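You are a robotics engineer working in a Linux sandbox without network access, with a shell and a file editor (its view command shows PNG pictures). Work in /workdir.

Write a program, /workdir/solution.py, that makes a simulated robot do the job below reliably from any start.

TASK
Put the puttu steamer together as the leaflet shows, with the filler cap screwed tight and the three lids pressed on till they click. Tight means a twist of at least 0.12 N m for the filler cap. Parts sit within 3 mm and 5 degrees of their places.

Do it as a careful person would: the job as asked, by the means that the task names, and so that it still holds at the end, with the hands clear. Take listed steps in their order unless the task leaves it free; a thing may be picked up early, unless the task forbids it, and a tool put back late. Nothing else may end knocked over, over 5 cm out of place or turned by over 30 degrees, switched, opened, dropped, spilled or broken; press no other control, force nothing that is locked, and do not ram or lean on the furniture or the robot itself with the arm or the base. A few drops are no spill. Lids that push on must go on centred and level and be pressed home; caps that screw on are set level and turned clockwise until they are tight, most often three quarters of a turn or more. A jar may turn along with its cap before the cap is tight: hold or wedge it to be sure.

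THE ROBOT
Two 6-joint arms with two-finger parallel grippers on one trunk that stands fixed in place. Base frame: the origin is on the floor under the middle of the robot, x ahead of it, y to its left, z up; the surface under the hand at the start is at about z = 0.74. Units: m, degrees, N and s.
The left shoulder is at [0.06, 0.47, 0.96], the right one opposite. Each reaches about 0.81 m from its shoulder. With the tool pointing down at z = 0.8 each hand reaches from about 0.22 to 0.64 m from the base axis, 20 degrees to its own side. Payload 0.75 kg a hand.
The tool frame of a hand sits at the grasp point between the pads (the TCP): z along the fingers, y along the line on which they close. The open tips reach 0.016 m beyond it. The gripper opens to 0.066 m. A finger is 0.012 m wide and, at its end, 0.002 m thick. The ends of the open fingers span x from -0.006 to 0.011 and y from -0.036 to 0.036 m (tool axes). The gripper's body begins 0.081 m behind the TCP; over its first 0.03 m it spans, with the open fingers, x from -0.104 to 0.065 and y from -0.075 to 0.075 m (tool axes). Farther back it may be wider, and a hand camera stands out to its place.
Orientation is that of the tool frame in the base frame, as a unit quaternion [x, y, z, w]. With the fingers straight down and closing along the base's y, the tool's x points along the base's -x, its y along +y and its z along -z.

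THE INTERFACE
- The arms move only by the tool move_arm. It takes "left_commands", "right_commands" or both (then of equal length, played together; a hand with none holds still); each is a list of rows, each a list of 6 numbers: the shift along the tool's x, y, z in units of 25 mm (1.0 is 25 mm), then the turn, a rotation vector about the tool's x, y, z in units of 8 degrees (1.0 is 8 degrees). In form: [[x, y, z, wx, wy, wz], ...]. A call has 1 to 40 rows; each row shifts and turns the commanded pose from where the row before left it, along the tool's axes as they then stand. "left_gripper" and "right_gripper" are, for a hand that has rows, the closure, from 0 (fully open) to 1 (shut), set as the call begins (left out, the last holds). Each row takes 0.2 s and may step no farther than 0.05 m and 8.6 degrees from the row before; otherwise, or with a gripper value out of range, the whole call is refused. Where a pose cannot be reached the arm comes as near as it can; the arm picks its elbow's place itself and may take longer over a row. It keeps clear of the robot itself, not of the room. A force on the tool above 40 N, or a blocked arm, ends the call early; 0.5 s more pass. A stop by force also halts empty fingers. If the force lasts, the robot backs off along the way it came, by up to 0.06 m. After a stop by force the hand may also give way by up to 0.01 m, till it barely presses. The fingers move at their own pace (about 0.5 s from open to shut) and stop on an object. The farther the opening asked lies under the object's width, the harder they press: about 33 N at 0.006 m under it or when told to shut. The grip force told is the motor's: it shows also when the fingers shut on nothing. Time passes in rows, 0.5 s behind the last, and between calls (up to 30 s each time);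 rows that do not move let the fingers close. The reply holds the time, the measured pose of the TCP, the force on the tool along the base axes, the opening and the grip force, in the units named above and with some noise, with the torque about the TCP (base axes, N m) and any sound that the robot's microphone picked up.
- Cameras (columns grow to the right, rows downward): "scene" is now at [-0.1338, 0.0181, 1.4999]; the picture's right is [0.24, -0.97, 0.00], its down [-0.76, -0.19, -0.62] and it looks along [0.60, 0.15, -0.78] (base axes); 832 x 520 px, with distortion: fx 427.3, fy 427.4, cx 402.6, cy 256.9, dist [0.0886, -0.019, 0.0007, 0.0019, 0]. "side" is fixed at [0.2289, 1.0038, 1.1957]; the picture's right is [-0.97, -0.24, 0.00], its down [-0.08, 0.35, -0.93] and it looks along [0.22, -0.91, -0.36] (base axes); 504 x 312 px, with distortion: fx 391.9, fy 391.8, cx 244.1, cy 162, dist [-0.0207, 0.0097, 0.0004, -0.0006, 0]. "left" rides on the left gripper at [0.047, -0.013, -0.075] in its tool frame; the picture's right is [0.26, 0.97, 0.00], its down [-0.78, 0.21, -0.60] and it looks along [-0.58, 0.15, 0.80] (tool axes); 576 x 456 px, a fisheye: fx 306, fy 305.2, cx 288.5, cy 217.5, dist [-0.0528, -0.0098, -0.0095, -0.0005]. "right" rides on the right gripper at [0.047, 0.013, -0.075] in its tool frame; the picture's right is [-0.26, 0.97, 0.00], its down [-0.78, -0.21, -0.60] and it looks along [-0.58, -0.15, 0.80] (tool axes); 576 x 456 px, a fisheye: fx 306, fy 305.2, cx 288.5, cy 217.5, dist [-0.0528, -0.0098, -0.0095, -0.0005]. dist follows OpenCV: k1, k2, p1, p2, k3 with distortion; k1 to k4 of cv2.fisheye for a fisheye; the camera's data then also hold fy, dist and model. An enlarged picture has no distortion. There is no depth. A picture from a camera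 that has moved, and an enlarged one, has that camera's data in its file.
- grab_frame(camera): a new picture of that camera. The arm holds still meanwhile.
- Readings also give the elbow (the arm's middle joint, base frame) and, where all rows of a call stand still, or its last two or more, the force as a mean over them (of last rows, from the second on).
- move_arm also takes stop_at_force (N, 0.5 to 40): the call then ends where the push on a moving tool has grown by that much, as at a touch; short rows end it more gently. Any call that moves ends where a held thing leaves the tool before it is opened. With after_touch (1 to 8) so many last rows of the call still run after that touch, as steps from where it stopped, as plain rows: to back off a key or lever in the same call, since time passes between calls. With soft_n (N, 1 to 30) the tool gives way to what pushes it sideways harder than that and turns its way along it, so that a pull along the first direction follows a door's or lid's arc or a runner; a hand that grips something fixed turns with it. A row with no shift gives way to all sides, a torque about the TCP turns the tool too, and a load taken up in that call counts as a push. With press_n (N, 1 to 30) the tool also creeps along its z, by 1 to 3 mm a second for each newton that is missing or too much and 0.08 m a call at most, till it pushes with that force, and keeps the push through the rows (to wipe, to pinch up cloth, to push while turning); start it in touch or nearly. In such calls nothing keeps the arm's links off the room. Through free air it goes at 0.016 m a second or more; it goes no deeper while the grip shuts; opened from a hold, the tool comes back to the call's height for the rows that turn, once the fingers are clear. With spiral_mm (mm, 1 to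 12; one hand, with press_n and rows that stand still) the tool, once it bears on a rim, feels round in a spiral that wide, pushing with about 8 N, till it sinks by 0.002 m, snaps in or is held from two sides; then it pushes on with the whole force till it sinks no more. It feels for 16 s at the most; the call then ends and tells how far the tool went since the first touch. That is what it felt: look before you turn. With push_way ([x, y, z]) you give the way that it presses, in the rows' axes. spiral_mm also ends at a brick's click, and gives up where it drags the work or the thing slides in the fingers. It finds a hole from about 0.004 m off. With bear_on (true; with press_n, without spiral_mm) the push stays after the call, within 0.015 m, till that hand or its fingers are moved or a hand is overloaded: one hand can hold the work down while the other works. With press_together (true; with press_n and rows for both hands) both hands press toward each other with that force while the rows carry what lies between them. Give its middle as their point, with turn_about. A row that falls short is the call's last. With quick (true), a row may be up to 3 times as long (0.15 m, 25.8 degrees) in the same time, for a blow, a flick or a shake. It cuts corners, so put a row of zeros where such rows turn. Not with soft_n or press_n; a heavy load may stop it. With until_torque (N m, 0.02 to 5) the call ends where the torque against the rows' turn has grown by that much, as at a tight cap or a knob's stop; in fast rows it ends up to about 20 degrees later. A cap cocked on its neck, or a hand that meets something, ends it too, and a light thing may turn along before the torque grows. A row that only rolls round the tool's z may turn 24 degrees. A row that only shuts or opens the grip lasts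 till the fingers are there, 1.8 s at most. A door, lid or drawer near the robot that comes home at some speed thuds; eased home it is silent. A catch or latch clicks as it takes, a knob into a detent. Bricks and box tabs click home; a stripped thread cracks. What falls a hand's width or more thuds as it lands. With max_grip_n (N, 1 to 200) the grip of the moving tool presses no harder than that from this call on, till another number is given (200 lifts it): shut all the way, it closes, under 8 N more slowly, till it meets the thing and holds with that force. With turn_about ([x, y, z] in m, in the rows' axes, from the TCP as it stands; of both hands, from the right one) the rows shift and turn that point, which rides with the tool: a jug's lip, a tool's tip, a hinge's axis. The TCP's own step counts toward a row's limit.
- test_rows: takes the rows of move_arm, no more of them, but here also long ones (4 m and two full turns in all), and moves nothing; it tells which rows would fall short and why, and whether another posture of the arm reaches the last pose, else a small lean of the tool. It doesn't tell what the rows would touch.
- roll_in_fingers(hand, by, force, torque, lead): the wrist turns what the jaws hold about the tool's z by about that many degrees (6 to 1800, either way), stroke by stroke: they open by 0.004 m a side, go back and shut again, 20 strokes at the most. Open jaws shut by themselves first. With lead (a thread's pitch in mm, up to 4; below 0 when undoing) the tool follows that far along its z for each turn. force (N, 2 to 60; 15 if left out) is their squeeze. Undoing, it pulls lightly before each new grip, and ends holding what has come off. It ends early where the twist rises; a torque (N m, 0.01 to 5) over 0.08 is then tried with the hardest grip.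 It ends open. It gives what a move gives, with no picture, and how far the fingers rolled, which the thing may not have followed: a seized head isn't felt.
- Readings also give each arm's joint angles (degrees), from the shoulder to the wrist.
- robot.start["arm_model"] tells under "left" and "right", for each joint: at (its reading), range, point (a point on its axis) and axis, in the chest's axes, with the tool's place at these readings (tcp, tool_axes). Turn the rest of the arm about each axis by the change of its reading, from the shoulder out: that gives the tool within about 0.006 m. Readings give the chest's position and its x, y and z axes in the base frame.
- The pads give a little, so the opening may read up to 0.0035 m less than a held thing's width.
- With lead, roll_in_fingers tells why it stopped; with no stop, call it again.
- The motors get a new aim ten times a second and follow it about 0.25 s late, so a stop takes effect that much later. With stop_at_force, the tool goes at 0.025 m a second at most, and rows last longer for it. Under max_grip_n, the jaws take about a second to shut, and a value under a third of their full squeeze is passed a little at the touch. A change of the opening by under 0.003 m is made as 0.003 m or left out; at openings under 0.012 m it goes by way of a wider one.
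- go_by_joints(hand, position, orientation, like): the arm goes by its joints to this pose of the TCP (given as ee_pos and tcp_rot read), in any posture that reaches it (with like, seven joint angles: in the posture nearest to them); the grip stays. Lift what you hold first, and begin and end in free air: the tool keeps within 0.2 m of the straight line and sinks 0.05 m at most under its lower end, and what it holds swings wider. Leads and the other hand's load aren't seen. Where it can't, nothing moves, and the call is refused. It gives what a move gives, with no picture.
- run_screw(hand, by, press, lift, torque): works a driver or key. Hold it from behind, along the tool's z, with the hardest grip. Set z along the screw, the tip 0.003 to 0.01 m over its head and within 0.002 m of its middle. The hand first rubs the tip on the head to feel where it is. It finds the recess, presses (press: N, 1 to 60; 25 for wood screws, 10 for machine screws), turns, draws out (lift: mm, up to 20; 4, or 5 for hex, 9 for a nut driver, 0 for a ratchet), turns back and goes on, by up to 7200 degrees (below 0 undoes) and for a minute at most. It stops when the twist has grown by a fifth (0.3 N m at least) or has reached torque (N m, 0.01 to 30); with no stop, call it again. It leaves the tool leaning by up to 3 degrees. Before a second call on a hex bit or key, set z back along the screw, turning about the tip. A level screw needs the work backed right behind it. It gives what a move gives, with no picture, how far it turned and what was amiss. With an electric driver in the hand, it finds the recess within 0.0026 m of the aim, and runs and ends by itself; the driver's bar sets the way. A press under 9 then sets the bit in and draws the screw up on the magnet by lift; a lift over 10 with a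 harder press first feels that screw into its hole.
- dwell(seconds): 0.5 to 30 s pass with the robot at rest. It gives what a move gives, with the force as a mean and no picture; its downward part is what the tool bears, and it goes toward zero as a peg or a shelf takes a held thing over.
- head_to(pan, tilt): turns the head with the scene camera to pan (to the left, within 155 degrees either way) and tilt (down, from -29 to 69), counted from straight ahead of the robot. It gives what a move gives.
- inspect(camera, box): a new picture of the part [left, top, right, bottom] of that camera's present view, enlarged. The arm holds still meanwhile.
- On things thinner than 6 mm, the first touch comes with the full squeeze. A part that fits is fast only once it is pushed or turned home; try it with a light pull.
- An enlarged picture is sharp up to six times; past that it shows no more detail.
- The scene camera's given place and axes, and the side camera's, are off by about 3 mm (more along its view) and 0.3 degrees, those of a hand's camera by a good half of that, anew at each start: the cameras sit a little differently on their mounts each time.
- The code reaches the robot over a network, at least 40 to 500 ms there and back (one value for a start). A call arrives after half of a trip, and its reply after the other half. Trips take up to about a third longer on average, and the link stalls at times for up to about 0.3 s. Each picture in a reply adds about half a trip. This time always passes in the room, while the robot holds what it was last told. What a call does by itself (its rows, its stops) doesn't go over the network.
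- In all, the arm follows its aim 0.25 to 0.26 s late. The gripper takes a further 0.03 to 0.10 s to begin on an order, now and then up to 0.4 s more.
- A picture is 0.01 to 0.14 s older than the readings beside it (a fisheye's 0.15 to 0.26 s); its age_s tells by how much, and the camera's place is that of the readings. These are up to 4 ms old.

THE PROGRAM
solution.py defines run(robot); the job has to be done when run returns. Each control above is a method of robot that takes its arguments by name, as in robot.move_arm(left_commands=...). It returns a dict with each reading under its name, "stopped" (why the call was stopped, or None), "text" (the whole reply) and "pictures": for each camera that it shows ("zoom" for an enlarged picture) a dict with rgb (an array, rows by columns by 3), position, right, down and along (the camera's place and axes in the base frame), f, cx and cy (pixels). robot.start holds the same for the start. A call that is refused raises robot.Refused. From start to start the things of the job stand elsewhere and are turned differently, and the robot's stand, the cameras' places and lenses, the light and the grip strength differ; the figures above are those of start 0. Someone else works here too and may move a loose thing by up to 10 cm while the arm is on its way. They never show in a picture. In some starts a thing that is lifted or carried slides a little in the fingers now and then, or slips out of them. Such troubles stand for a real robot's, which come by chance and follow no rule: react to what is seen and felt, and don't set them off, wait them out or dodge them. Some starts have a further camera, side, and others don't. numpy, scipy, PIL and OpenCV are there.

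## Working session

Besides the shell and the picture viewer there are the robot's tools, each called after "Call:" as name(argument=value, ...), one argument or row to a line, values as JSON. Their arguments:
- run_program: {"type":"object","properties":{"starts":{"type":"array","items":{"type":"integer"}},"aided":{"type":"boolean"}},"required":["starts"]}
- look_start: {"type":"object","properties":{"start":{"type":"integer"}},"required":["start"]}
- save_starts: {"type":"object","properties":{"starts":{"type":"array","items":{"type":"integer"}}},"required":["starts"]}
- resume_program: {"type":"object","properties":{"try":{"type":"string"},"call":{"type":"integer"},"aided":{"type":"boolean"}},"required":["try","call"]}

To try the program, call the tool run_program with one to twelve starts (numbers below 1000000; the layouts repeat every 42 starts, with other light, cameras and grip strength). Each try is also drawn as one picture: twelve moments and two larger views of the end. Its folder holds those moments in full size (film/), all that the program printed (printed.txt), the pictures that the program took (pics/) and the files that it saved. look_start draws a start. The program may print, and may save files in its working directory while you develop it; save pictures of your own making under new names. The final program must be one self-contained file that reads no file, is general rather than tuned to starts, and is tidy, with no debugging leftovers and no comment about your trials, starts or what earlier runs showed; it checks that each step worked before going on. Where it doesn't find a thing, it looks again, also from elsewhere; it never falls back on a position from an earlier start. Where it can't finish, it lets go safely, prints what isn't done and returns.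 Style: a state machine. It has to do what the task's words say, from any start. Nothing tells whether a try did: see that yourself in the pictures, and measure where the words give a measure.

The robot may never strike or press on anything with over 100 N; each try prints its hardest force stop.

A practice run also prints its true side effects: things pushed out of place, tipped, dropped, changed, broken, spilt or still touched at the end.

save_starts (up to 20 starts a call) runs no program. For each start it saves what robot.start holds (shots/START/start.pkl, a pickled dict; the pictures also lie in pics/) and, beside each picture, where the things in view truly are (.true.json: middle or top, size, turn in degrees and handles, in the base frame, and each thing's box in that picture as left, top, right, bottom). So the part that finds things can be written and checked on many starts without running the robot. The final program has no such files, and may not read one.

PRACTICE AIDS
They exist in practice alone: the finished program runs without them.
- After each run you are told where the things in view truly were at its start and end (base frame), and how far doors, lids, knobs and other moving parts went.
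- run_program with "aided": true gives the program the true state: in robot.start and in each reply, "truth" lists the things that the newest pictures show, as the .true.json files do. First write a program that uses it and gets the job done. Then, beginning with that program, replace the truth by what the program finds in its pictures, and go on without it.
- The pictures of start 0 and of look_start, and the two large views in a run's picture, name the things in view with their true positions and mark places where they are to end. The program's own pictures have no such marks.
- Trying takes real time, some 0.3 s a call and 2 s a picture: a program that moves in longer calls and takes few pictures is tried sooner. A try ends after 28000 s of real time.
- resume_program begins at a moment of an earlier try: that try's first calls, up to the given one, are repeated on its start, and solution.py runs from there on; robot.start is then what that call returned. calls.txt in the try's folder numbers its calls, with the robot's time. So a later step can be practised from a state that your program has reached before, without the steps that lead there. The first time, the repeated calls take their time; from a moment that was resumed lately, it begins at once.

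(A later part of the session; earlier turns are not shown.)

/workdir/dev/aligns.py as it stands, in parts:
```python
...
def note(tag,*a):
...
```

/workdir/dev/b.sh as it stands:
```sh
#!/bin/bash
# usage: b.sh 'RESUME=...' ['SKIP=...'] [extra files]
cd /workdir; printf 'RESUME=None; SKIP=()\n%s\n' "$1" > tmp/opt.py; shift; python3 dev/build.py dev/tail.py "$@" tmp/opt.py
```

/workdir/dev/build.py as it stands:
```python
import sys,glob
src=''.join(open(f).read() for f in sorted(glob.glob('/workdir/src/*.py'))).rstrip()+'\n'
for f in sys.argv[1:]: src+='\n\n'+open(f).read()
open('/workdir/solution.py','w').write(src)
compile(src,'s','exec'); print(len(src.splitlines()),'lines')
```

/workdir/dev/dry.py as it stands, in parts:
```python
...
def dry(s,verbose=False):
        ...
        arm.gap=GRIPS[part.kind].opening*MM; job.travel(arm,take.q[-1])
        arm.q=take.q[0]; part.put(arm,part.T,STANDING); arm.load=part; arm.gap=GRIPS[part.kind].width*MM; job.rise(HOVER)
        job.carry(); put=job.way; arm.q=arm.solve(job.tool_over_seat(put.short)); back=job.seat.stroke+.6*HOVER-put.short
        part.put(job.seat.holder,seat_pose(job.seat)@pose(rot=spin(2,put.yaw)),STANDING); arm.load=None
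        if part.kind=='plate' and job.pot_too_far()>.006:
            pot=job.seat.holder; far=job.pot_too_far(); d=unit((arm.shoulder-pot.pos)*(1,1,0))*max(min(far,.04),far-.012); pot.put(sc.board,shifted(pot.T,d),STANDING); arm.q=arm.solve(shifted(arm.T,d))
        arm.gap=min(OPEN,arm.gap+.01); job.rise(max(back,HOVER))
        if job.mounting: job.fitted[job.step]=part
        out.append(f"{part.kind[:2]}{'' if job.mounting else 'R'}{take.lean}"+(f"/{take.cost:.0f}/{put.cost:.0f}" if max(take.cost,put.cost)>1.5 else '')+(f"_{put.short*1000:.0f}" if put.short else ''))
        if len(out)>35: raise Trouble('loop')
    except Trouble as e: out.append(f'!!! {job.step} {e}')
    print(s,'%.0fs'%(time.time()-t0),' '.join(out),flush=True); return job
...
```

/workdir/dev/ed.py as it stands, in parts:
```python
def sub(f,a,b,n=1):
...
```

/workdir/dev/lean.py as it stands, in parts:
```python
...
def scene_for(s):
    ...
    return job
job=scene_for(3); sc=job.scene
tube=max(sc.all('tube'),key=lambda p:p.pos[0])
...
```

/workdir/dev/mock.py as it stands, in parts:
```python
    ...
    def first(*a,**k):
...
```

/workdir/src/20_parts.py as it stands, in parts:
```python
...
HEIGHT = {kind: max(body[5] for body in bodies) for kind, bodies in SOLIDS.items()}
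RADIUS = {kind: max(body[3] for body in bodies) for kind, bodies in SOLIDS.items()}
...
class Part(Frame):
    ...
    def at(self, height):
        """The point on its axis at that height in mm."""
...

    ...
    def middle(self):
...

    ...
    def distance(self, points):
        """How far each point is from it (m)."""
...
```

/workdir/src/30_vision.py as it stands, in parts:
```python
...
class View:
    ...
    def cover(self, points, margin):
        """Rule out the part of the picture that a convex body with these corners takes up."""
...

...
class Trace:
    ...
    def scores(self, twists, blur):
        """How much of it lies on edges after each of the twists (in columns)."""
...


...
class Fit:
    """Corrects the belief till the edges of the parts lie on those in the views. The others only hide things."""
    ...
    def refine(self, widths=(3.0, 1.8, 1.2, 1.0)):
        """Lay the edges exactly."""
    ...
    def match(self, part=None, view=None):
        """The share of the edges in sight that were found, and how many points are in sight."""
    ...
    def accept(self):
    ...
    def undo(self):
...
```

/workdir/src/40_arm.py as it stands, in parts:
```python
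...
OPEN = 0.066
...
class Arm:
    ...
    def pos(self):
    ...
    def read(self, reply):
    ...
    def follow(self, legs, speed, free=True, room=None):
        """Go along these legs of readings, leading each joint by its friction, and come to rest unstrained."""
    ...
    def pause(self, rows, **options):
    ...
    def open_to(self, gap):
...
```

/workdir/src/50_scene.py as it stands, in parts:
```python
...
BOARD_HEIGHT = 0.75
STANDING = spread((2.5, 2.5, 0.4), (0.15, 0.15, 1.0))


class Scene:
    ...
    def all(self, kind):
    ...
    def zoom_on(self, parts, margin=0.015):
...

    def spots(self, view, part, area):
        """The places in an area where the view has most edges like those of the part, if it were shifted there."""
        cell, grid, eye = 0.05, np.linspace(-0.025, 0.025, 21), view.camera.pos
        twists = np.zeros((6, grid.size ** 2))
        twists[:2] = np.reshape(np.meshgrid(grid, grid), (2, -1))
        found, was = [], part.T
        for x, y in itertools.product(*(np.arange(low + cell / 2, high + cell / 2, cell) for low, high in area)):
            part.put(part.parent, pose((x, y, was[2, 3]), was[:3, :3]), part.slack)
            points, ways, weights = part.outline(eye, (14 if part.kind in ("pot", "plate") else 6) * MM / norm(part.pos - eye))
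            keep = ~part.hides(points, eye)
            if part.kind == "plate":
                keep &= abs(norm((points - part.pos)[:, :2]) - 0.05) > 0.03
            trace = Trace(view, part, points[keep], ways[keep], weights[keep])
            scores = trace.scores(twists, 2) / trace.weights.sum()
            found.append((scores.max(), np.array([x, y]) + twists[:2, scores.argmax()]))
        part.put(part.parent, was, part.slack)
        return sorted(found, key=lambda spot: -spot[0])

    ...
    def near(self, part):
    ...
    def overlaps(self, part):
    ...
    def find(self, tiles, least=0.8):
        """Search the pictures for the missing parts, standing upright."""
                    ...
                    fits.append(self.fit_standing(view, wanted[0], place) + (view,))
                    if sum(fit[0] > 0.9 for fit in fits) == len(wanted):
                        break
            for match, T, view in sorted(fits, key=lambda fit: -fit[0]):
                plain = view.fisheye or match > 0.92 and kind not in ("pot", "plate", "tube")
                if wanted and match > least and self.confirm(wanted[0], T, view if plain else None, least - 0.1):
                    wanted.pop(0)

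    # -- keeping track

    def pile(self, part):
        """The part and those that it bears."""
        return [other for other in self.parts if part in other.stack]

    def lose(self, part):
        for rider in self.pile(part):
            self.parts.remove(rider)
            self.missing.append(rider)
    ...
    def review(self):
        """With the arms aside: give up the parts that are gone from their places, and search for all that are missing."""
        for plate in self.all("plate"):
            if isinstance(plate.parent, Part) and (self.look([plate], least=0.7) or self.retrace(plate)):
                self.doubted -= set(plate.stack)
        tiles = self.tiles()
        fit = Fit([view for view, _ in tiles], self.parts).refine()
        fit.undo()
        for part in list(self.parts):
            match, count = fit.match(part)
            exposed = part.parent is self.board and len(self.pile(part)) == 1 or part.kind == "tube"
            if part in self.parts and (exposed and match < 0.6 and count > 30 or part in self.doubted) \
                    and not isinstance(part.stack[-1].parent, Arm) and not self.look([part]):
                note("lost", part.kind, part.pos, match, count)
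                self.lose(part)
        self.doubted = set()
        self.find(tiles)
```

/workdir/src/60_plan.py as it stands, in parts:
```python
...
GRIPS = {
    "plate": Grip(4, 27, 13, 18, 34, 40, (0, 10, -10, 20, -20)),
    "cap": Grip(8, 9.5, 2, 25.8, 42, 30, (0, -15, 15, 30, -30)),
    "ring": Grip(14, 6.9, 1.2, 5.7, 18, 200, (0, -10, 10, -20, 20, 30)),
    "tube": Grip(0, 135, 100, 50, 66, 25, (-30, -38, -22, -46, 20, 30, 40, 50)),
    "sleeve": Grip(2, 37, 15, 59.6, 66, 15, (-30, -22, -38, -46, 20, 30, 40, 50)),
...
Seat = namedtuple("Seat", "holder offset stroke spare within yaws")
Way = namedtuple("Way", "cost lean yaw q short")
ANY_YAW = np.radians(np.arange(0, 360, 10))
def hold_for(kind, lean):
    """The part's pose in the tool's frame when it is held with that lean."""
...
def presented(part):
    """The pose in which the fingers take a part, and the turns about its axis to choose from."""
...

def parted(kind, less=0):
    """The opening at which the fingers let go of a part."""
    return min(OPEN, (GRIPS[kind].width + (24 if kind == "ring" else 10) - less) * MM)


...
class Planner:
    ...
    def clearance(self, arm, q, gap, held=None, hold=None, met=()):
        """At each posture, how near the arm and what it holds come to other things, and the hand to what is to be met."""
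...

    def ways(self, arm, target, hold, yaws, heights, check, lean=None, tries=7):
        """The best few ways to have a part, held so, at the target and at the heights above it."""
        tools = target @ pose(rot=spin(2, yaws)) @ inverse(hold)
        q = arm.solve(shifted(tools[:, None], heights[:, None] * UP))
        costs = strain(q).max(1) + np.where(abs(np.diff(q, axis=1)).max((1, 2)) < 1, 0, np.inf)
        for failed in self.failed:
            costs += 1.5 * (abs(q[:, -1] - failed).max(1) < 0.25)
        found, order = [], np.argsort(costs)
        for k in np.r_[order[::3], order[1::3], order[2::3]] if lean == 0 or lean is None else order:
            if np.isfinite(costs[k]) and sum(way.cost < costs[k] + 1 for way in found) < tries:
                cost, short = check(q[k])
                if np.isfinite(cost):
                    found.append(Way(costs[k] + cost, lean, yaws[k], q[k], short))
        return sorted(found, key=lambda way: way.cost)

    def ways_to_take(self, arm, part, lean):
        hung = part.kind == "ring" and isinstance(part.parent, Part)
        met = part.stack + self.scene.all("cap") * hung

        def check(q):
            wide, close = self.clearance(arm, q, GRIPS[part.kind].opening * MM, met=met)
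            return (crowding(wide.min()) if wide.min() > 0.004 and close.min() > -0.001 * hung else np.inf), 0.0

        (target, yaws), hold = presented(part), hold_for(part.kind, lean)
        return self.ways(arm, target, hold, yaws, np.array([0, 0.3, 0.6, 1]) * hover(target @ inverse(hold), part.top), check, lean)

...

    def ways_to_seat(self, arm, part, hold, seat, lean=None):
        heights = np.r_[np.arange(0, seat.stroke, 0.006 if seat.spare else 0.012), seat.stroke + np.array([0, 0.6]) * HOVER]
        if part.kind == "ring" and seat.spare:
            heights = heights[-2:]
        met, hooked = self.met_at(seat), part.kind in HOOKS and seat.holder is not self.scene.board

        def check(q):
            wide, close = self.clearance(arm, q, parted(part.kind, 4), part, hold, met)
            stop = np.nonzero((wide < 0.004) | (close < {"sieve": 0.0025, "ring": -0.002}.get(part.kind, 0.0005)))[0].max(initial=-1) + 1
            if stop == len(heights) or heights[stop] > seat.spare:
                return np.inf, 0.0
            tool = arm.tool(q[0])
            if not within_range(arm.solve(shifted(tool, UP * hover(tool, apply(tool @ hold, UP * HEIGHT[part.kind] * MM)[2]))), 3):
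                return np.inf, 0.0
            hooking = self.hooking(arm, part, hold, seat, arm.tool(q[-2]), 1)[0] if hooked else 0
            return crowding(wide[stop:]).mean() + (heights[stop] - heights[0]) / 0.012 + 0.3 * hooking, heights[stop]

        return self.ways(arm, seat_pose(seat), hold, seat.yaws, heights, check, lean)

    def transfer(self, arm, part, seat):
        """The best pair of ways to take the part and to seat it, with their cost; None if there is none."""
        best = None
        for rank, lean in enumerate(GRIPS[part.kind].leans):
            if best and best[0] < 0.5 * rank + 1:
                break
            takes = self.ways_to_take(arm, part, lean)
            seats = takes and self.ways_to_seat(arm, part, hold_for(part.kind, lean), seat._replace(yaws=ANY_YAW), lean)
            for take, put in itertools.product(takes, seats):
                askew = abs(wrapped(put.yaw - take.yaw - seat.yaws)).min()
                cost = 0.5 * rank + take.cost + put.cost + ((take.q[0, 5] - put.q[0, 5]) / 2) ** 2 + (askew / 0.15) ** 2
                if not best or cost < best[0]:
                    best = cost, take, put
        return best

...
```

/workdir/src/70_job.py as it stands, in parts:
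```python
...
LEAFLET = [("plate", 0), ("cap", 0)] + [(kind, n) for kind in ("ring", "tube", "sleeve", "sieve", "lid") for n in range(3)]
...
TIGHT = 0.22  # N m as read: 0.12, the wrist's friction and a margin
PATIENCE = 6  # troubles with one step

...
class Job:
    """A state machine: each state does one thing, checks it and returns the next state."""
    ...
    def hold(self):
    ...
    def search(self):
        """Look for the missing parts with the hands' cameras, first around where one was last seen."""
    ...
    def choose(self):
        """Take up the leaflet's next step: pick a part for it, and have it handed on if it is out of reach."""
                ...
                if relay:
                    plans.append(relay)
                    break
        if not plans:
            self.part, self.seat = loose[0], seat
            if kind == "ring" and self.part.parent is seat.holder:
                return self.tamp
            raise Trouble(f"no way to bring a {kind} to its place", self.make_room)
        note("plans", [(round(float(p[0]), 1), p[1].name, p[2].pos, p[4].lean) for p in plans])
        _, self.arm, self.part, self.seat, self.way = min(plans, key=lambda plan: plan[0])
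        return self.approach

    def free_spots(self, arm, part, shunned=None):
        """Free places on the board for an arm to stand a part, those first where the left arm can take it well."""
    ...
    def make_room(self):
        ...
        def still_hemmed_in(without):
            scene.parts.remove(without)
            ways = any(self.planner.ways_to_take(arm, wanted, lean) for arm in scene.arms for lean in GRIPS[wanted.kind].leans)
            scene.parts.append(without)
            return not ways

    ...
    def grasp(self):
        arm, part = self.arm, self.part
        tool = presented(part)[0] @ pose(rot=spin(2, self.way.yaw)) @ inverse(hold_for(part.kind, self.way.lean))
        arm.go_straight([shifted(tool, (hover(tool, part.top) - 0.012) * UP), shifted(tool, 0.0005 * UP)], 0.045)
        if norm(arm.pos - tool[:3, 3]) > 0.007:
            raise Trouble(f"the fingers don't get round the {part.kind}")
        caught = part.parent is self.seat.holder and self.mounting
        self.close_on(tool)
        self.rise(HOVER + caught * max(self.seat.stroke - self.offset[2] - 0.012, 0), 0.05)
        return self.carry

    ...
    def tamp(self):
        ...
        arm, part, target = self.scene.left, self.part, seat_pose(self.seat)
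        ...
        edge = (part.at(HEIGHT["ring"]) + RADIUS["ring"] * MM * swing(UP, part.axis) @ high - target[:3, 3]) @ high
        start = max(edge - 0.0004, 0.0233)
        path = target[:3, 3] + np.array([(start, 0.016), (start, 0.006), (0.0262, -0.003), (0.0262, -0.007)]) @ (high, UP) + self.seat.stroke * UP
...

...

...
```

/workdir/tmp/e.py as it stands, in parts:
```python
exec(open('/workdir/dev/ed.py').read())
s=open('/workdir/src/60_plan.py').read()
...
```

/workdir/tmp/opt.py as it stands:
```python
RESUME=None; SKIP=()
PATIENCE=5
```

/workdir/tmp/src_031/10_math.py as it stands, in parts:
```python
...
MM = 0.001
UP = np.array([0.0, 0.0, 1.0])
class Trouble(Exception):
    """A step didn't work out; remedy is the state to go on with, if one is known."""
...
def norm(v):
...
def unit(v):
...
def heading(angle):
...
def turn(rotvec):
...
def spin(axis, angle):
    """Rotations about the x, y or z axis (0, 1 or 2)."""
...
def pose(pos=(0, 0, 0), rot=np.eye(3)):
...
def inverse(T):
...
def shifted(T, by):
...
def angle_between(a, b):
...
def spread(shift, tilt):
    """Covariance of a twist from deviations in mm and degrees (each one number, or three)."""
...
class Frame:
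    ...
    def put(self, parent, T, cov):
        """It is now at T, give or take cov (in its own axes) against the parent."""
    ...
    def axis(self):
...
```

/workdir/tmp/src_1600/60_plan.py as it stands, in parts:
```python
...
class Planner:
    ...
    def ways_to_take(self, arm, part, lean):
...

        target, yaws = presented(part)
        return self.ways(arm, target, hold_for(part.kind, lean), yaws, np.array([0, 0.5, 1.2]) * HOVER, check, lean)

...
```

```bash
cd /workdir; cat dev/ed.py; python3 - <<'E'
exec(open('/workdir/dev/ed.py').read())
sub('50','''STANDING = spread((2.5, 2.5, 0.4), (0.15, 0.15, 1.0))
''','''STANDING = spread((2.5, 2.5, 0.4), (0.15, 0.15, 1.0))
LYING = spread((4, 3, 5), (3, 3, 1))
''')
sub('50','''    def spots(self, view, part, area):
''','''    def spots(self, view, part, area, blur=2):
''')
sub('50','''trace.scores(twists, 2) / trace''','''trace.scores(twists, blur) / trace''')
sub('50','''    # -- keeping track
''','''    def find_fallen(self, tube, tiles, least=0.8):
        """Search the pictures for a missing tube that lies on its side, either way round."""
        spots, tried, fits = [], [], []
        for (view, _), part in itertools.product(tiles, self.parts):
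            view.cover(part.skin, 2)
        for yaw in np.radians(np.arange(0, 180, 6)):
            lying = pose(UP * (self.board.pos[2] + RADIUS["tube"] * MM), spin(2, yaw) @ spin(1, np.pi / 2))
            tube.put(self.board, lying, LYING)
            spots += [(score, shifted(lying, np.r_[place, 0])) for view, area in tiles for score, place in self.spots(view, tube, area, 4)]
        for score, T in sorted(spots, key=lambda spot: -spot[0])[:200]:
            tube.put(self.board, T, LYING)
            if len(tried) < 5 and all(norm(tube.middle - other) > 0.02 for other in tried) and not self.overlaps(tube):
                tried.append(tube.middle)
                view = self.zoom_on([tube], 0.03)
                for way_round in (T, T @ pose(UP * HEIGHT["tube"] * MM, spin(0, np.pi))):
                    tube.put(self.board, way_round, LYING)
                    fit = Fit([view], [tube], self.near(tube)).search(8, 4000).refine()
                    fits.append((self.evidence(fit), tube.T, view))
                    note("fallen", score, tube.middle / MM, tube.axis, self.evidence(fit), fit.match()[1])
                    fit.undo()
        evidence, T, view = max(fits, key=lambda fit: fit[0], default=(0, None, None))
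        if evidence > least:
            tube.put(self.board, T, LYING)
            Fit([view], [tube], self.near(tube)).refine().accept()
            self.missing.remove(tube)
            self.parts.append(tube)

    # -- keeping track
''')
sub('50','''        self.doubted = set()
        self.find(tiles)
''','''        self.doubted = set()
        self.find(tiles)
        for tube in [part for part in self.missing if part.kind == "tube"]:
            self.find_fallen(tube, tiles)
''')
sub('60','''def parted(kind''','''def leans_for(part):
    """A fallen part may have to be taken from its side."""
    return GRIPS[part.kind].leans if part.axis[2] > 0.7 else (-50, 50, -62, 62, -75, 75, -90, 90)


def parted(kind''')
sub('60','''enumerate(GRIPS[part.kind].leans)''','''enumerate(leans_for(part))''')
sub('70','''for lean in GRIPS[wanted.kind].leans)''','''for lean in leans_for(wanted))''')
sub('70','''start = max(edge - 0.0004, 0.0233)''','''start = max(edge + (-0.0004 if self.troubles[self.step] % 2 else 0.0006), 0.0233)''')
sub('70','''PATIENCE = 6 ''','''PATIENCE = 9 ''')
E
cat > dev/topple.py <<'E'
TOPPLED = []
_carry = Job.carry
def carry(self):
    arm, part = self.arm, self.part
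    if part.kind == 'tube' and len(TOPPLED) < 3 and self.step not in TOPPLED and part.axis[2] > .9:
        TOPPLED.append(self.step)
        rnd = np.random.default_rng(int(abs(part.pos[1]) * 1e5))
        for k in range(40):
            a = rnd.uniform(0, 2 * np.pi); R = turn(np.radians(32) * heading(a))
            end = part.pos + 0.16 * unit((R @ UP) * (1, 1, 0))
            if end[0] > .58: continue
            M = pose(part.pos, R) @ pose(-part.pos)
            legs = arm.legs(shifted(M @ arm.T, -.012 * UP))
            if legs and self.planner.clearance(arm, legs[0], OPEN, part, self.hold, [part])[0].min() > .004: break
        else: return _carry(self)
        arm.follow(legs, .07); arm.open_to(OPEN); arm.pause(8); note('TOPPLE', np.degrees(a))
        raise Trouble('toppled on purpose')
    return _carry(self)
Job.carry = carry
E
dev/b.sh "SKIP=('cap','ring','sleeve','sieve','lid'); PATIENCE=3" dev/topple.py
```

```text
def sub(f,a,b,n=1):
    import glob
    f=glob.glob(f'/workdir/src/{f}*')[0]
    s=open(f).read(); assert s.count(a)>=1,(f,a); open(f,'w').write(s.replace(a,b,n))
2092 lines
```

```bash
cd /workdir; cat > tmp/t.py <<'E'
exec(open('/workdir/dev/lean.py').read().split("job=scene_for")[0])
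rnd=np.random.default_rng(1)
for s in (0,1,5,8):
  for k in range(4):
    job=scene_for(s); sc=job.scene; t0=time.time()
    plate=sc.all('plate')[0]; pot=sc.all('pot')[0]; plate.put(pot,pot.T@pose(UP*.078),STANDING); job.fitted['plate',0]=plate
    for p in sc.all('ring')+sc.all('cap'): sc.parts.remove(p)
    LEAFLET[:]=[('plate',0),('tube',0)]
    tubes=sc.all('tube'); tube=tubes[k%3]; foot=tube.pos
    for _ in range(200):
        yaw=rnd.uniform(0,6.28); tube.put(sc.board,pose(foot+.03*heading(yaw)+.029*UP,spin(2,yaw)@spin(1,np.radians(91.7))),LYING)
        if min(o.distance(tube.skin).min() for o in sc.parts if o is not tube)>.001 and tube.middle[0]<.62: break
    for t in tubes:
        if t is not tube: job.fitted['x',id(t)]=t
    try:
        job.choose(); r=f'{job.arm.name} mount={job.mounting} lean {job.way.lean} cost {job.way.cost:.1f}'
    except Trouble as e: r=str(e)
    print(s,tube.at(135).round(2),round(np.degrees(yaw)),r,'%.0fs'%(time.time()-t0),flush=True)
E
timeout 550 python3 tmp/t.py
```

```text
0 [0.65 0.08 0.78] 52 no way to bring a tube to its place 1s
0 [ 0.67 -0.18  0.78] 341 no way to bring a tube to its place 0s
0 [ 0.61 -0.42  0.78] 298 right mount=False lean -50 cost 1.3 1s
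0 [ 0.59 -0.21  0.78] 284 no way to bring a tube to its place 4s
1 [0.62 0.19 0.78] 88 no way to bring a tube to its place 3s
1 [ 0.49 -0.18  0.78] 228 right mount=False lean -90 cost 1.1 1s
1 [ 0.55 -0.39  0.78] 261 right mount=False lean -50 cost 1.2 1s
1 [0.62 0.19 0.78] 88 no way to bring a tube to its place 3s
5 [0.61 0.11 0.78] 92 no way to bring a tube to its place 2s
5 [ 0.65 -0.29  0.78] 302 no way to bring a tube to its place 1s
5 [ 0.52 -0.43  0.78] 261 right mount=False lean -50 cost 1.2 1s
5 [ 0.62 -0.22  0.78] 269 no way to bring a tube to its place 2s
8 [0.46 0.02 0.78] 198 no way to bring a tube to its place 3s
8 [ 0.57 -0.17  0.78] 268 no way to bring a tube to its place 2s
8 [ 0.54 -0.28  0.78] 226 right mount=False lean -62 cost 1.4 1s
8 [ 0.75 -0.03  0.78] 325 no way to bring a tube to its place 0s
```

```bash
cd /workdir; python3 - <<'E'
exec(open('/workdir/dev/ed.py').read())
sub('60','''def leans_for(part):
    """A fallen part may have to be taken from its side."""
    return GRIPS[part.kind].leans if part.axis[2] > 0.7 else (-50, 50, -62, 62, -75, 75, -90, 90)
''','''def holds_for(part):
    """The holds to choose from, best first. A fallen tube is taken from its side, wherever it can be reached."""
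    if part.kind == "tube" and part.axis[2] < 0.7:
        return [hold_for("tube", side * lean) @ pose(UP * lower * MM)
                for lean in (50, 66, 82) for lower in (25, 0, 60) for side in (-1, 1)]
    return [hold_for(part.kind, lean) for lean in GRIPS[part.kind].leans]
''')
sub('60','''Way = namedtuple("Way", "cost lean yaw q short")''','''Way = namedtuple("Way", "cost hold yaw q short")''')
sub('60','''heights, check, lean=None, tries=7):''','''heights, check, tries=7):''')
sub('60','''if lean == 0 or lean is None else order:''','''if hold[2, 2] < -0.99 else order:''')
sub('60','''Way(costs[k] + cost, lean, yaws[k], q[k], short)''','''Way(costs[k] + cost, hold, yaws[k], q[k], short)''')
sub('60','''    def ways_to_take(self, arm, part, lean):''','''    def ways_to_take(self, arm, part, hold):''')
sub('60','''        (target, yaws), hold = presented(part), hold_for(part.kind, lean)
''','''        target, yaws = presented(part)
''')
sub('60','''part.top), check, lean)''','''part.top), check)''')
sub('60','''    def ways_to_seat(self, arm, part, hold, seat, lean=None):''','''    def ways_to_seat(self, arm, part, hold, seat):''')
sub('60','''seat.yaws, heights, check, lean)''','''seat.yaws, heights, check)''')
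sub('60','''        for rank, lean in enumerate(leans_for(part)):''','''        for rank, hold in enumerate(holds_for(part)):''')
sub('60','''self.ways_to_take(arm, part, lean)
            seats = takes and self.ways_to_seat(arm, part, hold_for(part.kind, lean), seat._replace(yaws=ANY_YAW), lean)''','''self.ways_to_take(arm, part, hold)
            seats = takes and self.ways_to_seat(arm, part, hold, seat._replace(yaws=ANY_YAW))''')
sub('70','''self.planner.ways_to_take(arm, wanted, lean) for arm in scene.arms for lean in leans_for(wanted))''','''self.planner.ways_to_take(arm, wanted, hold) for arm in scene.arms for hold in holds_for(wanted))''')
sub('70','''inverse(hold_for(part.kind, self.way.lean))''','''inverse(self.way.hold)''')
sub('70','''p[2].pos, p[4].lean)''','''p[2].pos, round(angle_between(p[4].hold[:3, 2], -UP)))''')
E
grep -n "\.lean\b" src/*.py dev/*.py | cut -c1-120; sed -i 's/{take.lean}/{angle_between(take.hold[:3,2],-UP)*np.sign(take.hold[0,2]):.0f}/' dev/dry.py; sed -i 's/lean {job.way.lean}/lean {angle_between(job.way.hold[:3,2],-UP):.0f} h {inverse(job.way.hold)[2,3]:.3f}/' tmp/t.py; timeout 550 python3 tmp/t.py
```

```text
dev/dry.py:45:        out.append(f"{part.kind[:2]}{'' if job.mounting else 'R'}{take.lean}"+(f"/{take.cost:.0f}/{put.cos
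0 [0.65 0.08 0.78] 52 no way to bring a tube to its place 1s
0 [ 0.67 -0.18  0.78] 341 no way to bring a tube to its place 1s
0 [ 0.61 -0.42  0.78] 298 right mount=False lean 50 h 0.108 cost 1.1 1s
0 [ 0.59 -0.21  0.78] 284 no way to bring a tube to its place 7s
1 [0.62 0.19 0.78] 88 no way to bring a tube to its place 8s
1 [ 0.49 -0.18  0.78] 228 right mount=False lean 66 h 0.108 cost 2.0 5s
1 [ 0.55 -0.39  0.78] 261 right mount=False lean 50 h 0.108 cost 1.3 1s
1 [0.62 0.19 0.78] 88 no way to bring a tube to its place 8s
5 [0.61 0.11 0.78] 92 no way to bring a tube to its place 7s
5 [ 0.65 -0.29  0.78] 302 no way to bring a tube to its place 6s
5 [ 0.52 -0.43  0.78] 261 right mount=False lean 50 h 0.108 cost 1.2 1s
5 [ 0.62 -0.22  0.78] 269 no way to bring a tube to its place 6s
8 [0.46 0.02 0.78] 198 no way to bring a tube to its place 7s
8 [ 0.57 -0.17  0.78] 268 no way to bring a tube to its place 5s
8 [ 0.54 -0.28  0.78] 226 right mount=False lean 50 h 0.108 cost 3.4 1s
8 [ 0.75 -0.03  0.78] 325 no way to bring a tube to its place 0s
```

```bash
cd /workdir; python3 - <<'E'
s=open('/workdir/tmp/t.py').read()
s=s.replace("    except Trouble as e: r=str(e)\n","""    except Trouble as e:
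        r=''
        for arm in sc.arms:
            H=holds_for(tube); r+=f' {arm.name}: '
            keep=sc.parts
            for h in H:
                sc.parts=[tube]; alone=bool(job.planner.ways_to_take(arm,tube,h)); sc.parts=keep
                tk=alone and bool(job.planner.ways_to_take(arm,tube,h))
                put=tk and any(job.planner.ways_to_seat(arm,tube,h,spot) for spot in job.free_spots(arm,tube))
                r+='P' if put else 't' if tk else 'a' if alone else '.'
""")
open('/workdir/tmp/t.py','w').write(s)
E
timeout 550 python3 tmp/t.py
```

```text
0 [0.65 0.08 0.78] 52  left: .................. right: .................. 2s
0 [ 0.67 -0.18  0.78] 341  left: .................. right: .................. 1s
0 [ 0.61 -0.42  0.78] 298 right mount=False lean 50 h 0.108 cost 1.1 1s
0 [ 0.59 -0.21  0.78] 284  left: .................. right: aaaaaaaaaaaaaaaaaa 9s
1 [0.62 0.19 0.78] 88  left: aaaaaaaaaaaaaaaaaa right: .................. 9s
1 [ 0.49 -0.18  0.78] 228 right mount=False lean 66 h 0.108 cost 2.0 4s
1 [ 0.55 -0.39  0.78] 261 right mount=False lean 50 h 0.108 cost 1.3 2s
1 [0.62 0.19 0.78] 88  left: aaaaaaaaaaaaaaaaaa right: .................. 10s
5 [0.61 0.11 0.78] 92  left: aaaa..aaaa........ right: .................. 7s
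5 [ 0.65 -0.29  0.78] 302  left: .................. right: ......aa..aaaa..aa 6s
5 [ 0.52 -0.43  0.78] 261 right mount=False lean 50 h 0.108 cost 1.2 2s
5 [ 0.62 -0.22  0.78] 269  left: .................. right: aaaaaaaaaaaaaaaaaa 8s
8 [0.46 0.02 0.78] 198  left: aaaaaaaaaaaaaaaaaa right: aaaaaaaaaaaa.aaa.. 9s
8 [ 0.57 -0.17  0.78] 268  left: .................. right: aaaaaaaaaaaaaaaaaa 6s
8 [ 0.54 -0.28  0.78] 226 right mount=False lean 50 h 0.108 cost 3.4 1s
8 [ 0.75 -0.03  0.78] 325  left: .................. right: .................. 0s
```

```bash
cd /workdir; dev/b.sh "SKIP=('cap','ring','sleeve','sieve','lid'); PATIENCE=4" dev/topple.py
```

```text
2095 lines
```

Call:
run_program(
  starts=[0,1,47,50,53,57],
)

```text
start 0: the program ran to its end; ended at 356 s after 175 calls; force stops 0; side effects: none; picture: runs/033_start0/film.png
truly, at the start (base frame, m): puttu pot middle [0.442, 0.128, 0.794], turned 90.0 degrees; nozzle plate middle [0.467, 0.346, 0.774], turned -75.0 degrees; sealing ring middle [0.294, 0.418, 0.755], turned 90.0 degrees; puttu tube middle [0.553, -0.045, 0.827], turned -80.0 degrees; coir sleeve middle [0.407, -0.032, 0.777], turned 90.0 degrees; stemmed sieve middle [0.538, 0.524, 0.814], turned -74.0 degrees; sealing ring middle [0.306, 0.328, 0.755], turned 175.0 degrees; puttu tube middle [0.517, -0.127, 0.827], turned 90.0 degrees; coir sleeve middle [0.426, -0.13, 0.777], turned -176.0 degrees; stemmed sieve middle [0.444, 0.538, 0.814], turned 5.0 degrees; sealing ring middle [0.294, 0.238, 0.755], turned 90.0 degrees; puttu tube middle [0.53, -0.276, 0.827], turned 45.0 degrees; coir sleeve middle [0.428, -0.265, 0.777], turned -129.0 degrees; stemmed sieve middle [0.301, 0.5, 0.814], turned 70.0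 degrees; filler cap middle [0.286, 0.167, 0.759], turned 113.0 degrees; tube lid middle [0.287, 0.014, 0.765], turned 64.0 degrees
truly, at the end (base frame, m): puttu pot middle [0.442, 0.128, 0.794], turned 90.0 degrees; nozzle plate middle [0.442, 0.128, 0.852], turned -80.0 degrees; sealing ring middle [0.294, 0.418, 0.755], turned 90.0 degrees; puttu tube middle [0.493, 0.136, 0.915], turned -70.0 degrees; coir sleeve middle [0.407, -0.032, 0.777], turned 90.0 degrees; stemmed sieve middle [0.538, 0.524, 0.814], turned -74.0 degrees; sealing ring middle [0.306, 0.328, 0.755], turned 175.0 degrees; puttu tube middle [0.517, -0.127, 0.827], turned 90.0 degrees; coir sleeve middle [0.426, -0.13, 0.777], turned -176.0 degrees; stemmed sieve middle [0.444, 0.538, 0.814], turned 5.0 degrees; sealing ring middle [0.294, 0.238, 0.755], turned 90.0 degrees; puttu tube middle [0.53, -0.276, 0.827], turned 45.0 degrees; coir sleeve middle [0.428, -0.265, 0.777], turned -129.0 degrees; stemmed sieve middle [0.301, 0.5, 0.814], turned 70.0 degrees; filler cap middle [0.286, 0.167, 0.759], turned 113.0 degrees; tube lid middle [0.287, 0.014, 0.765], turned 64.0 degrees
check: the tube doesn't sit in its place
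check: the tube doesn't sit in its place
check: the tube doesn't sit in its place
check: the tube doesn't sit in its place
check: the tube doesn't sit in its place
check: the tube doesn't sit in its place
check: the tube doesn't sit in its place
check: the tube doesn't sit in its place
Not done: tube 1, tube 2, tube 3
todo [('tube', 0)] 3 wall 875

start 1: the program ran to its end; ended at 486 s after 254 calls; force stops 0; side effects: none; picture: runs/033_start1/film.png
truly, at the start (base frame, m): puttu pot middle [0.492, 0.178, 0.794], turned 90.0 degrees; nozzle plate middle [0.498, 0.393, 0.774], turned 87.0 degrees; sealing ring middle [0.324, 0.481, 0.755], turned 113.0 degrees; puttu tube middle [0.611, 0.023, 0.827], turned 82.0 degrees; coir sleeve middle [0.457, 0.018, 0.777], turned 90.0 degrees; stemmed sieve middle [0.523, 0.554, 0.814], turned 96.0 degrees; sealing ring middle [0.344, 0.378, 0.755], turned 90.0 degrees; puttu tube middle [0.599, -0.062, 0.827], turned 90.0 degrees; coir sleeve middle [0.469, -0.056, 0.777], turned 87.0 degrees; stemmed sieve middle [0.454, 0.526, 0.814], turned 118.0 degrees; sealing ring middle [0.315, 0.29, 0.755], turned 8.0 degrees; puttu tube middle [0.578, -0.227, 0.827], turned -154.0 degrees; coir sleeve middle [0.415, -0.209, 0.777], turned -39.0 degrees; stemmed sieve middle [0.384, 0.564, 0.814], turned -169.0 degrees; filler cap middle [0.303, 0.165, 0.759], turned -95.0 degrees; tube lid middle [0.352, 0.018, 0.765], turned 90.0 degrees
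truly, at the end (base frame, m): puttu pot middle [0.492, 0.178, 0.794], turned 90.0 degrees; nozzle plate middle [0.493, 0.179, 0.852], turned 56.0 degrees; sealing ring middle [0.324, 0.481, 0.755], turned 113.0 degrees; puttu tube middle [0.521, 0.03, 0.779], turned 119.0 degrees; coir sleeve middle [0.417, 0.044, 0.777], turned 75.0 degrees; stemmed sieve middle [0.523, 0.554, 0.814], turned 96.0 degrees; sealing ring middle [0.344, 0.378, 0.755], turned 90.0 degrees; puttu tube middle [0.54, 0.201, 0.915], turned 126.0 degrees; coir sleeve middle [0.468, -0.06, 0.777], turned 87.0 degrees; stemmed sieve middle [0.454, 0.526, 0.814], turned 118.0 degrees; sealing ring middle [0.315, 0.29, 0.755], turned 8.0 degrees; puttu tube middle [0.578, -0.227, 0.827], turned -154.0 degrees; coir sleeve middle [0.415, -0.209, 0.777], turned -39.0 degrees; stemmed sieve middle [0.384, 0.564, 0.814], turned -169.0 degrees; filler cap middle [0.303, 0.165, 0.759], turned -95.0 degrees; tube lid middle [0.352, 0.018, 0.765], turned 90.0 degrees
carry: toppled on purpose
approach: something has been moved
check: the tube doesn't sit in its place
check: the tube doesn't sit in its place
check: the tube doesn't sit in its place
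check: the tube doesn't sit in its place
check: the tube doesn't sit in its place
check: the tube doesn't sit in its place
Not done: tube 1, tube 2, tube 3
todo [('tube', 0)] 3 wall 1190

start 47: the program ran to its end; ended at 368 s after 205 calls; force stops 0; side effects: none; picture: runs/033_start47/film.png
truly, at the start (base frame, m): puttu pot middle [0.487, 0.11, 0.794], turned 92.0 degrees; nozzle plate middle [0.505, 0.328, 0.774], turned -73.0 degrees; sealing ring middle [0.383, 0.506, 0.755], turned -11.0 degrees; puttu tube middle [0.621, -0.053, 0.827], turned 5.0 degrees; coir sleeve middle [0.491, -0.057, 0.777], turned -43.0 degrees; stemmed sieve middle [0.55, 0.487, 0.814], turned 92.0 degrees; sealing ring middle [0.332, 0.305, 0.755], turned 92.0 degrees; puttu tube middle [0.562, -0.152, 0.827], turned 47.0 degrees; coir sleeve middle [0.449, -0.154, 0.777], turned -20.0 degrees; stemmed sieve middle [0.334, 0.393, 0.814], turned 179.0 degrees; sealing ring middle [0.299, 0.229, 0.755], turned 174.0 degrees; puttu tube middle [0.548, -0.263, 0.827], turned 48.0 degrees; coir sleeve middle [0.463, -0.241, 0.777], turned 92.0 degrees; stemmed sieve middle [0.309, 0.498, 0.814], turned 171.0 degrees; filler cap middle [0.362, 0.112, 0.759], turned 65.0 degrees; tube lid middle [0.318, -0.007, 0.765], turned -135.0 degrees
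truly, at the end (base frame, m): puttu pot middle [0.486, 0.11, 0.794], turned 92.0 degrees; nozzle plate middle [0.487, 0.11, 0.852], turned -78.0 degrees; sealing ring middle [0.383, 0.506, 0.755], turned -11.0 degrees; puttu tube middle [0.545, -0.036, 0.779], turned -120.0 degrees; coir sleeve middle [0.457, -0.071, 0.777], turned -23.0 degrees; stemmed sieve middle [0.55, 0.487, 0.814], turned 92.0 degrees; sealing ring middle [0.332, 0.305, 0.755], turned 92.0 degrees; puttu tube middle [0.537, 0.12, 0.915], turned 88.0 degrees; coir sleeve middle [0.449, -0.154, 0.777], turned -20.0 degrees; stemmed sieve middle [0.334, 0.393, 0.814], turned 179.0 degrees; sealing ring middle [0.299, 0.229, 0.755], turned 174.0 degrees; puttu tube middle [0.548, -0.263, 0.827], turned 48.0 degrees; coir sleeve middle [0.463, -0.241, 0.777], turned 92.0 degrees; stemmed sieve middle [0.309, 0.498, 0.814], turned 171.0 degrees; filler cap middle [0.362, 0.112, 0.759], turned 65.0 degrees; tube lid middle [0.318, -0.007, 0.765], turned -135.0 degrees
carry: toppled on purpose
check: the tube doesn't sit in its place
check: the tube doesn't sit in its place
check: the tube doesn't sit in its place
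check: the tube doesn't sit in its place
check: the tube doesn't sit in its place
check: the tube doesn't sit in its place
check: the tube doesn't sit in its place
Not done: tube 1, tube 2, tube 3
todo [('tube', 0)] 3 wall 976

start 50: the program ran to its end; ended at 606 s after 304 calls; force stops 0; side effects: none; picture: runs/033_start50/film.png
truly, at the start (base frame, m): puttu pot middle [0.542, 0.228, 0.794], turned 90.0 degrees; nozzle plate middle [0.548, 0.44, 0.774], turned -169.0 degrees; sealing ring middle [0.394, 0.518, 0.755], turned 90.0 degrees; puttu tube middle [0.617, 0.068, 0.827], turned 90.0 degrees; coir sleeve middle [0.483, 0.087, 0.777], turned -4.0 degrees; stemmed sieve middle [0.617, 0.603, 0.814], turned 90.0 degrees; sealing ring middle [0.394, 0.428, 0.755], turned 90.0 degrees; puttu tube middle [0.578, -0.007, 0.827], turned 91.0 degrees; coir sleeve middle [0.507, -0.027, 0.777], turned 90.0 degrees; stemmed sieve middle [0.537, 0.603, 0.814], turned 90.0 degrees; sealing ring middle [0.4, 0.296, 0.755], turned -93.0 degrees; puttu tube middle [0.652, -0.163, 0.827], turned -57.0 degrees; coir sleeve middle [0.501, -0.15, 0.777], turned -146.0 degrees; stemmed sieve middle [0.417, 0.593, 0.814], turned -139.0 degrees; filler cap middle [0.343, 0.154, 0.759], turned 62.0 degrees; tube lid middle [0.372, 0.074, 0.765], turned 101.0 degrees
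truly, at the end (base frame, m): puttu pot middle [0.516, 0.087, 0.794], turned 88.0 degrees; nozzle plate middle [0.544, 0.245, 0.809], turned 175.0 degrees; sealing ring middle [0.394, 0.518, 0.755], turned 90.0 degrees; puttu tube middle [0.629, 0.045, 0.827], turned 105.0 degrees; coir sleeve middle [0.44, -0.009, 0.777], turned -26.0 degrees; stemmed sieve middle [0.617, 0.603, 0.814], turned 90.0 degrees; sealing ring middle [0.394, 0.428, 0.755], turned 90.0 degrees; puttu tube middle [0.579, -0.015, 0.827], turned 99.0 degrees; coir sleeve middle [0.505, -0.036, 0.777], turned 90.0 degrees; stemmed sieve middle [0.537, 0.603, 0.814], turned 90.0 degrees; sealing ring middle [0.4, 0.296, 0.755], turned -93.0 degrees; puttu tube middle [0.652, -0.163, 0.827], turned -57.0 degrees; coir sleeve middle [0.501, -0.15, 0.777], turned -146.0 degrees; stemmed sieve middle [0.417, 0.593, 0.814], turned -139.0 degrees; filler cap middle [0.343, 0.154, 0.759], turned 62.0 degrees; tube lid middle [0.372, 0.074, 0.765], turned 101.0 degrees
align: the plate has left the fingers
check: the plate is not seen in its place
choose: no plate is to be seen
choose: no plate is to be seen
choose: no plate is to be seen
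Not done: plate 1, tube 1, tube 2, tube 3
todo [('plate', 0)] 4 wall 1351

start 53: the program ran to its end; ended at 398 s after 203 calls; force stops 0; side effects: none; picture: runs/033_start53/film.png
truly, at the start (base frame, m): puttu pot middle [0.492, 0.178, 0.794], turned 90.0 degrees; nozzle plate middle [0.514, 0.412, 0.774], turned 171.0 degrees; sealing ring middle [0.327, 0.429, 0.755], turned 59.0 degrees; puttu tube middle [0.567, 0.018, 0.827], turned 90.0 degrees; coir sleeve middle [0.457, 0.018, 0.777], turned 90.0 degrees; stemmed sieve middle [0.59, 0.573, 0.814], turned -58.0 degrees; sealing ring middle [0.322, 0.291, 0.755], turned -14.0 degrees; puttu tube middle [0.608, -0.064, 0.827], turned 23.0 degrees; coir sleeve middle [0.479, -0.082, 0.777], turned 86.0 degrees; stemmed sieve middle [0.472, 0.573, 0.814], turned -31.0 degrees; sealing ring middle [0.339, 0.106, 0.755], turned -91.0 degrees; puttu tube middle [0.602, -0.16, 0.827], turned -51.0 degrees; coir sleeve middle [0.436, -0.186, 0.777], turned -11.0 degrees; stemmed sieve middle [0.376, 0.587, 0.814], turned 74.0 degrees; filler cap middle [0.321, 0.208, 0.759], turned -159.0 degrees; tube lid middle [0.352, 0.018, 0.765], turned 90.0 degrees
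truly, at the end (base frame, m): puttu pot middle [0.492, 0.178, 0.794], turned 90.0 degrees; nozzle plate middle [0.491, 0.178, 0.852], turned 169.0 degrees; sealing ring middle [0.327, 0.429, 0.755], turned 59.0 degrees; puttu tube middle [0.545, -0.071, 0.779], turned -24.0 degrees; coir sleeve middle [0.457, 0.018, 0.777], turned 90.0 degrees; stemmed sieve middle [0.59, 0.573, 0.814], turned -58.0 degrees; sealing ring middle [0.322, 0.291, 0.755], turned -14.0 degrees; puttu tube middle [0.541, 0.194, 0.915], turned 82.0 degrees; coir sleeve middle [0.47, -0.086, 0.777], turned 73.0 degrees; stemmed sieve middle [0.472, 0.573, 0.814], turned -31.0 degrees; sealing ring middle [0.339, 0.106, 0.755], turned -91.0 degrees; puttu tube middle [0.602, -0.16, 0.827], turned -51.0 degrees; coir sleeve middle [0.436, -0.186, 0.777], turned -12.0 degrees; stemmed sieve middle [0.376, 0.587, 0.814], turned 74.0 degrees; filler cap middle [0.321, 0.208, 0.759], turned -159.0 degrees; tube lid middle [0.352, 0.018, 0.765], turned 90.0 degrees
carry: toppled on purpose
check: the tube doesn't sit in its place
check: the tube doesn't sit in its place
check: the tube doesn't sit in its place
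check: the tube doesn't sit in its place
check: the tube doesn't sit in its place
check: the tube doesn't sit in its place
check: the tube doesn't sit in its place
Not done: tube 1, tube 2, tube 3
todo [('tube', 0)] 3 wall 964

start 57: the program ran to its end; ended at 314 s after 179 calls; force stops 0; side effects: none; picture: runs/033_start57/film.png
truly, at the start (base frame, m): puttu pot middle [0.494, 0.183, 0.794], turned 90.0 degrees; nozzle plate middle [0.493, 0.392, 0.774], turned -10.0 degrees; sealing ring middle [0.33, 0.553, 0.755], turned -78.0 degrees; puttu tube middle [0.583, 0.01, 0.827], turned -96.0 degrees; coir sleeve middle [0.458, -0.003, 0.777], turned 11.0 degrees; stemmed sieve middle [0.594, 0.583, 0.814], turned 152.0 degrees; sealing ring middle [0.328, 0.37, 0.755], turned 54.0 degrees; puttu tube middle [0.569, -0.072, 0.827], turned 90.0 degrees; coir sleeve middle [0.485, -0.103, 0.777], turned -144.0 degrees; stemmed sieve middle [0.522, 0.567, 0.814], turned -174.0 degrees; sealing ring middle [0.324, 0.28, 0.755], turned -68.0 degrees; puttu tube middle [0.582, -0.197, 0.827], turned 151.0 degrees; coir sleeve middle [0.472, -0.221, 0.777], turned -47.0 degrees; stemmed sieve middle [0.31, 0.463, 0.814], turned 97.0 degrees; filler cap middle [0.334, 0.213, 0.759], turned -140.0 degrees; tube lid middle [0.332, 0.065, 0.765], turned 18.0 degrees
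truly, at the end (base frame, m): puttu pot middle [0.493, 0.183, 0.794], turned 90.0 degrees; nozzle plate middle [0.494, 0.183, 0.852], turned -56.0 degrees; sealing ring middle [0.33, 0.553, 0.755], turned -78.0 degrees; puttu tube middle [0.498, 0.131, 0.915], turned -103.0 degrees; coir sleeve middle [0.458, -0.003, 0.777], turned 11.0 degrees; stemmed sieve middle [0.594, 0.583, 0.814], turned 152.0 degrees; sealing ring middle [0.328, 0.37, 0.755], turned 54.0 degrees; puttu tube middle [0.569, -0.072, 0.827], turned 90.0 degrees; coir sleeve middle [0.485, -0.103, 0.777], turned -144.0 degrees; stemmed sieve middle [0.522, 0.567, 0.814], turned -174.0 degrees; sealing ring middle [0.324, 0.28, 0.755], turned -68.0 degrees; puttu tube middle [0.582, -0.197, 0.827], turned 151.0 degrees; coir sleeve middle [0.472, -0.221, 0.777], turned -47.0 degrees; stemmed sieve middle [0.31, 0.463, 0.814], turned 97.0 degrees; filler cap middle [0.334, 0.213, 0.759], turned -140.0 degrees; tube lid middle [0.332, 0.065, 0.765], turned 18.0 degrees
approach: the plate is not where it was
grasp: the fingers don't get round the tube
check: the tube doesn't sit in its place
check: the tube doesn't sit in its place
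check: the tube doesn't sit in its place
check: the tube doesn't sit in its place
check: the tube doesn't sit in its place
check: the tube doesn't sit in its place
check: the tube doesn't sit in its place
Not done: tube 1, tube 2, tube 3
todo [('tube', 0)] 3 wall 803
```

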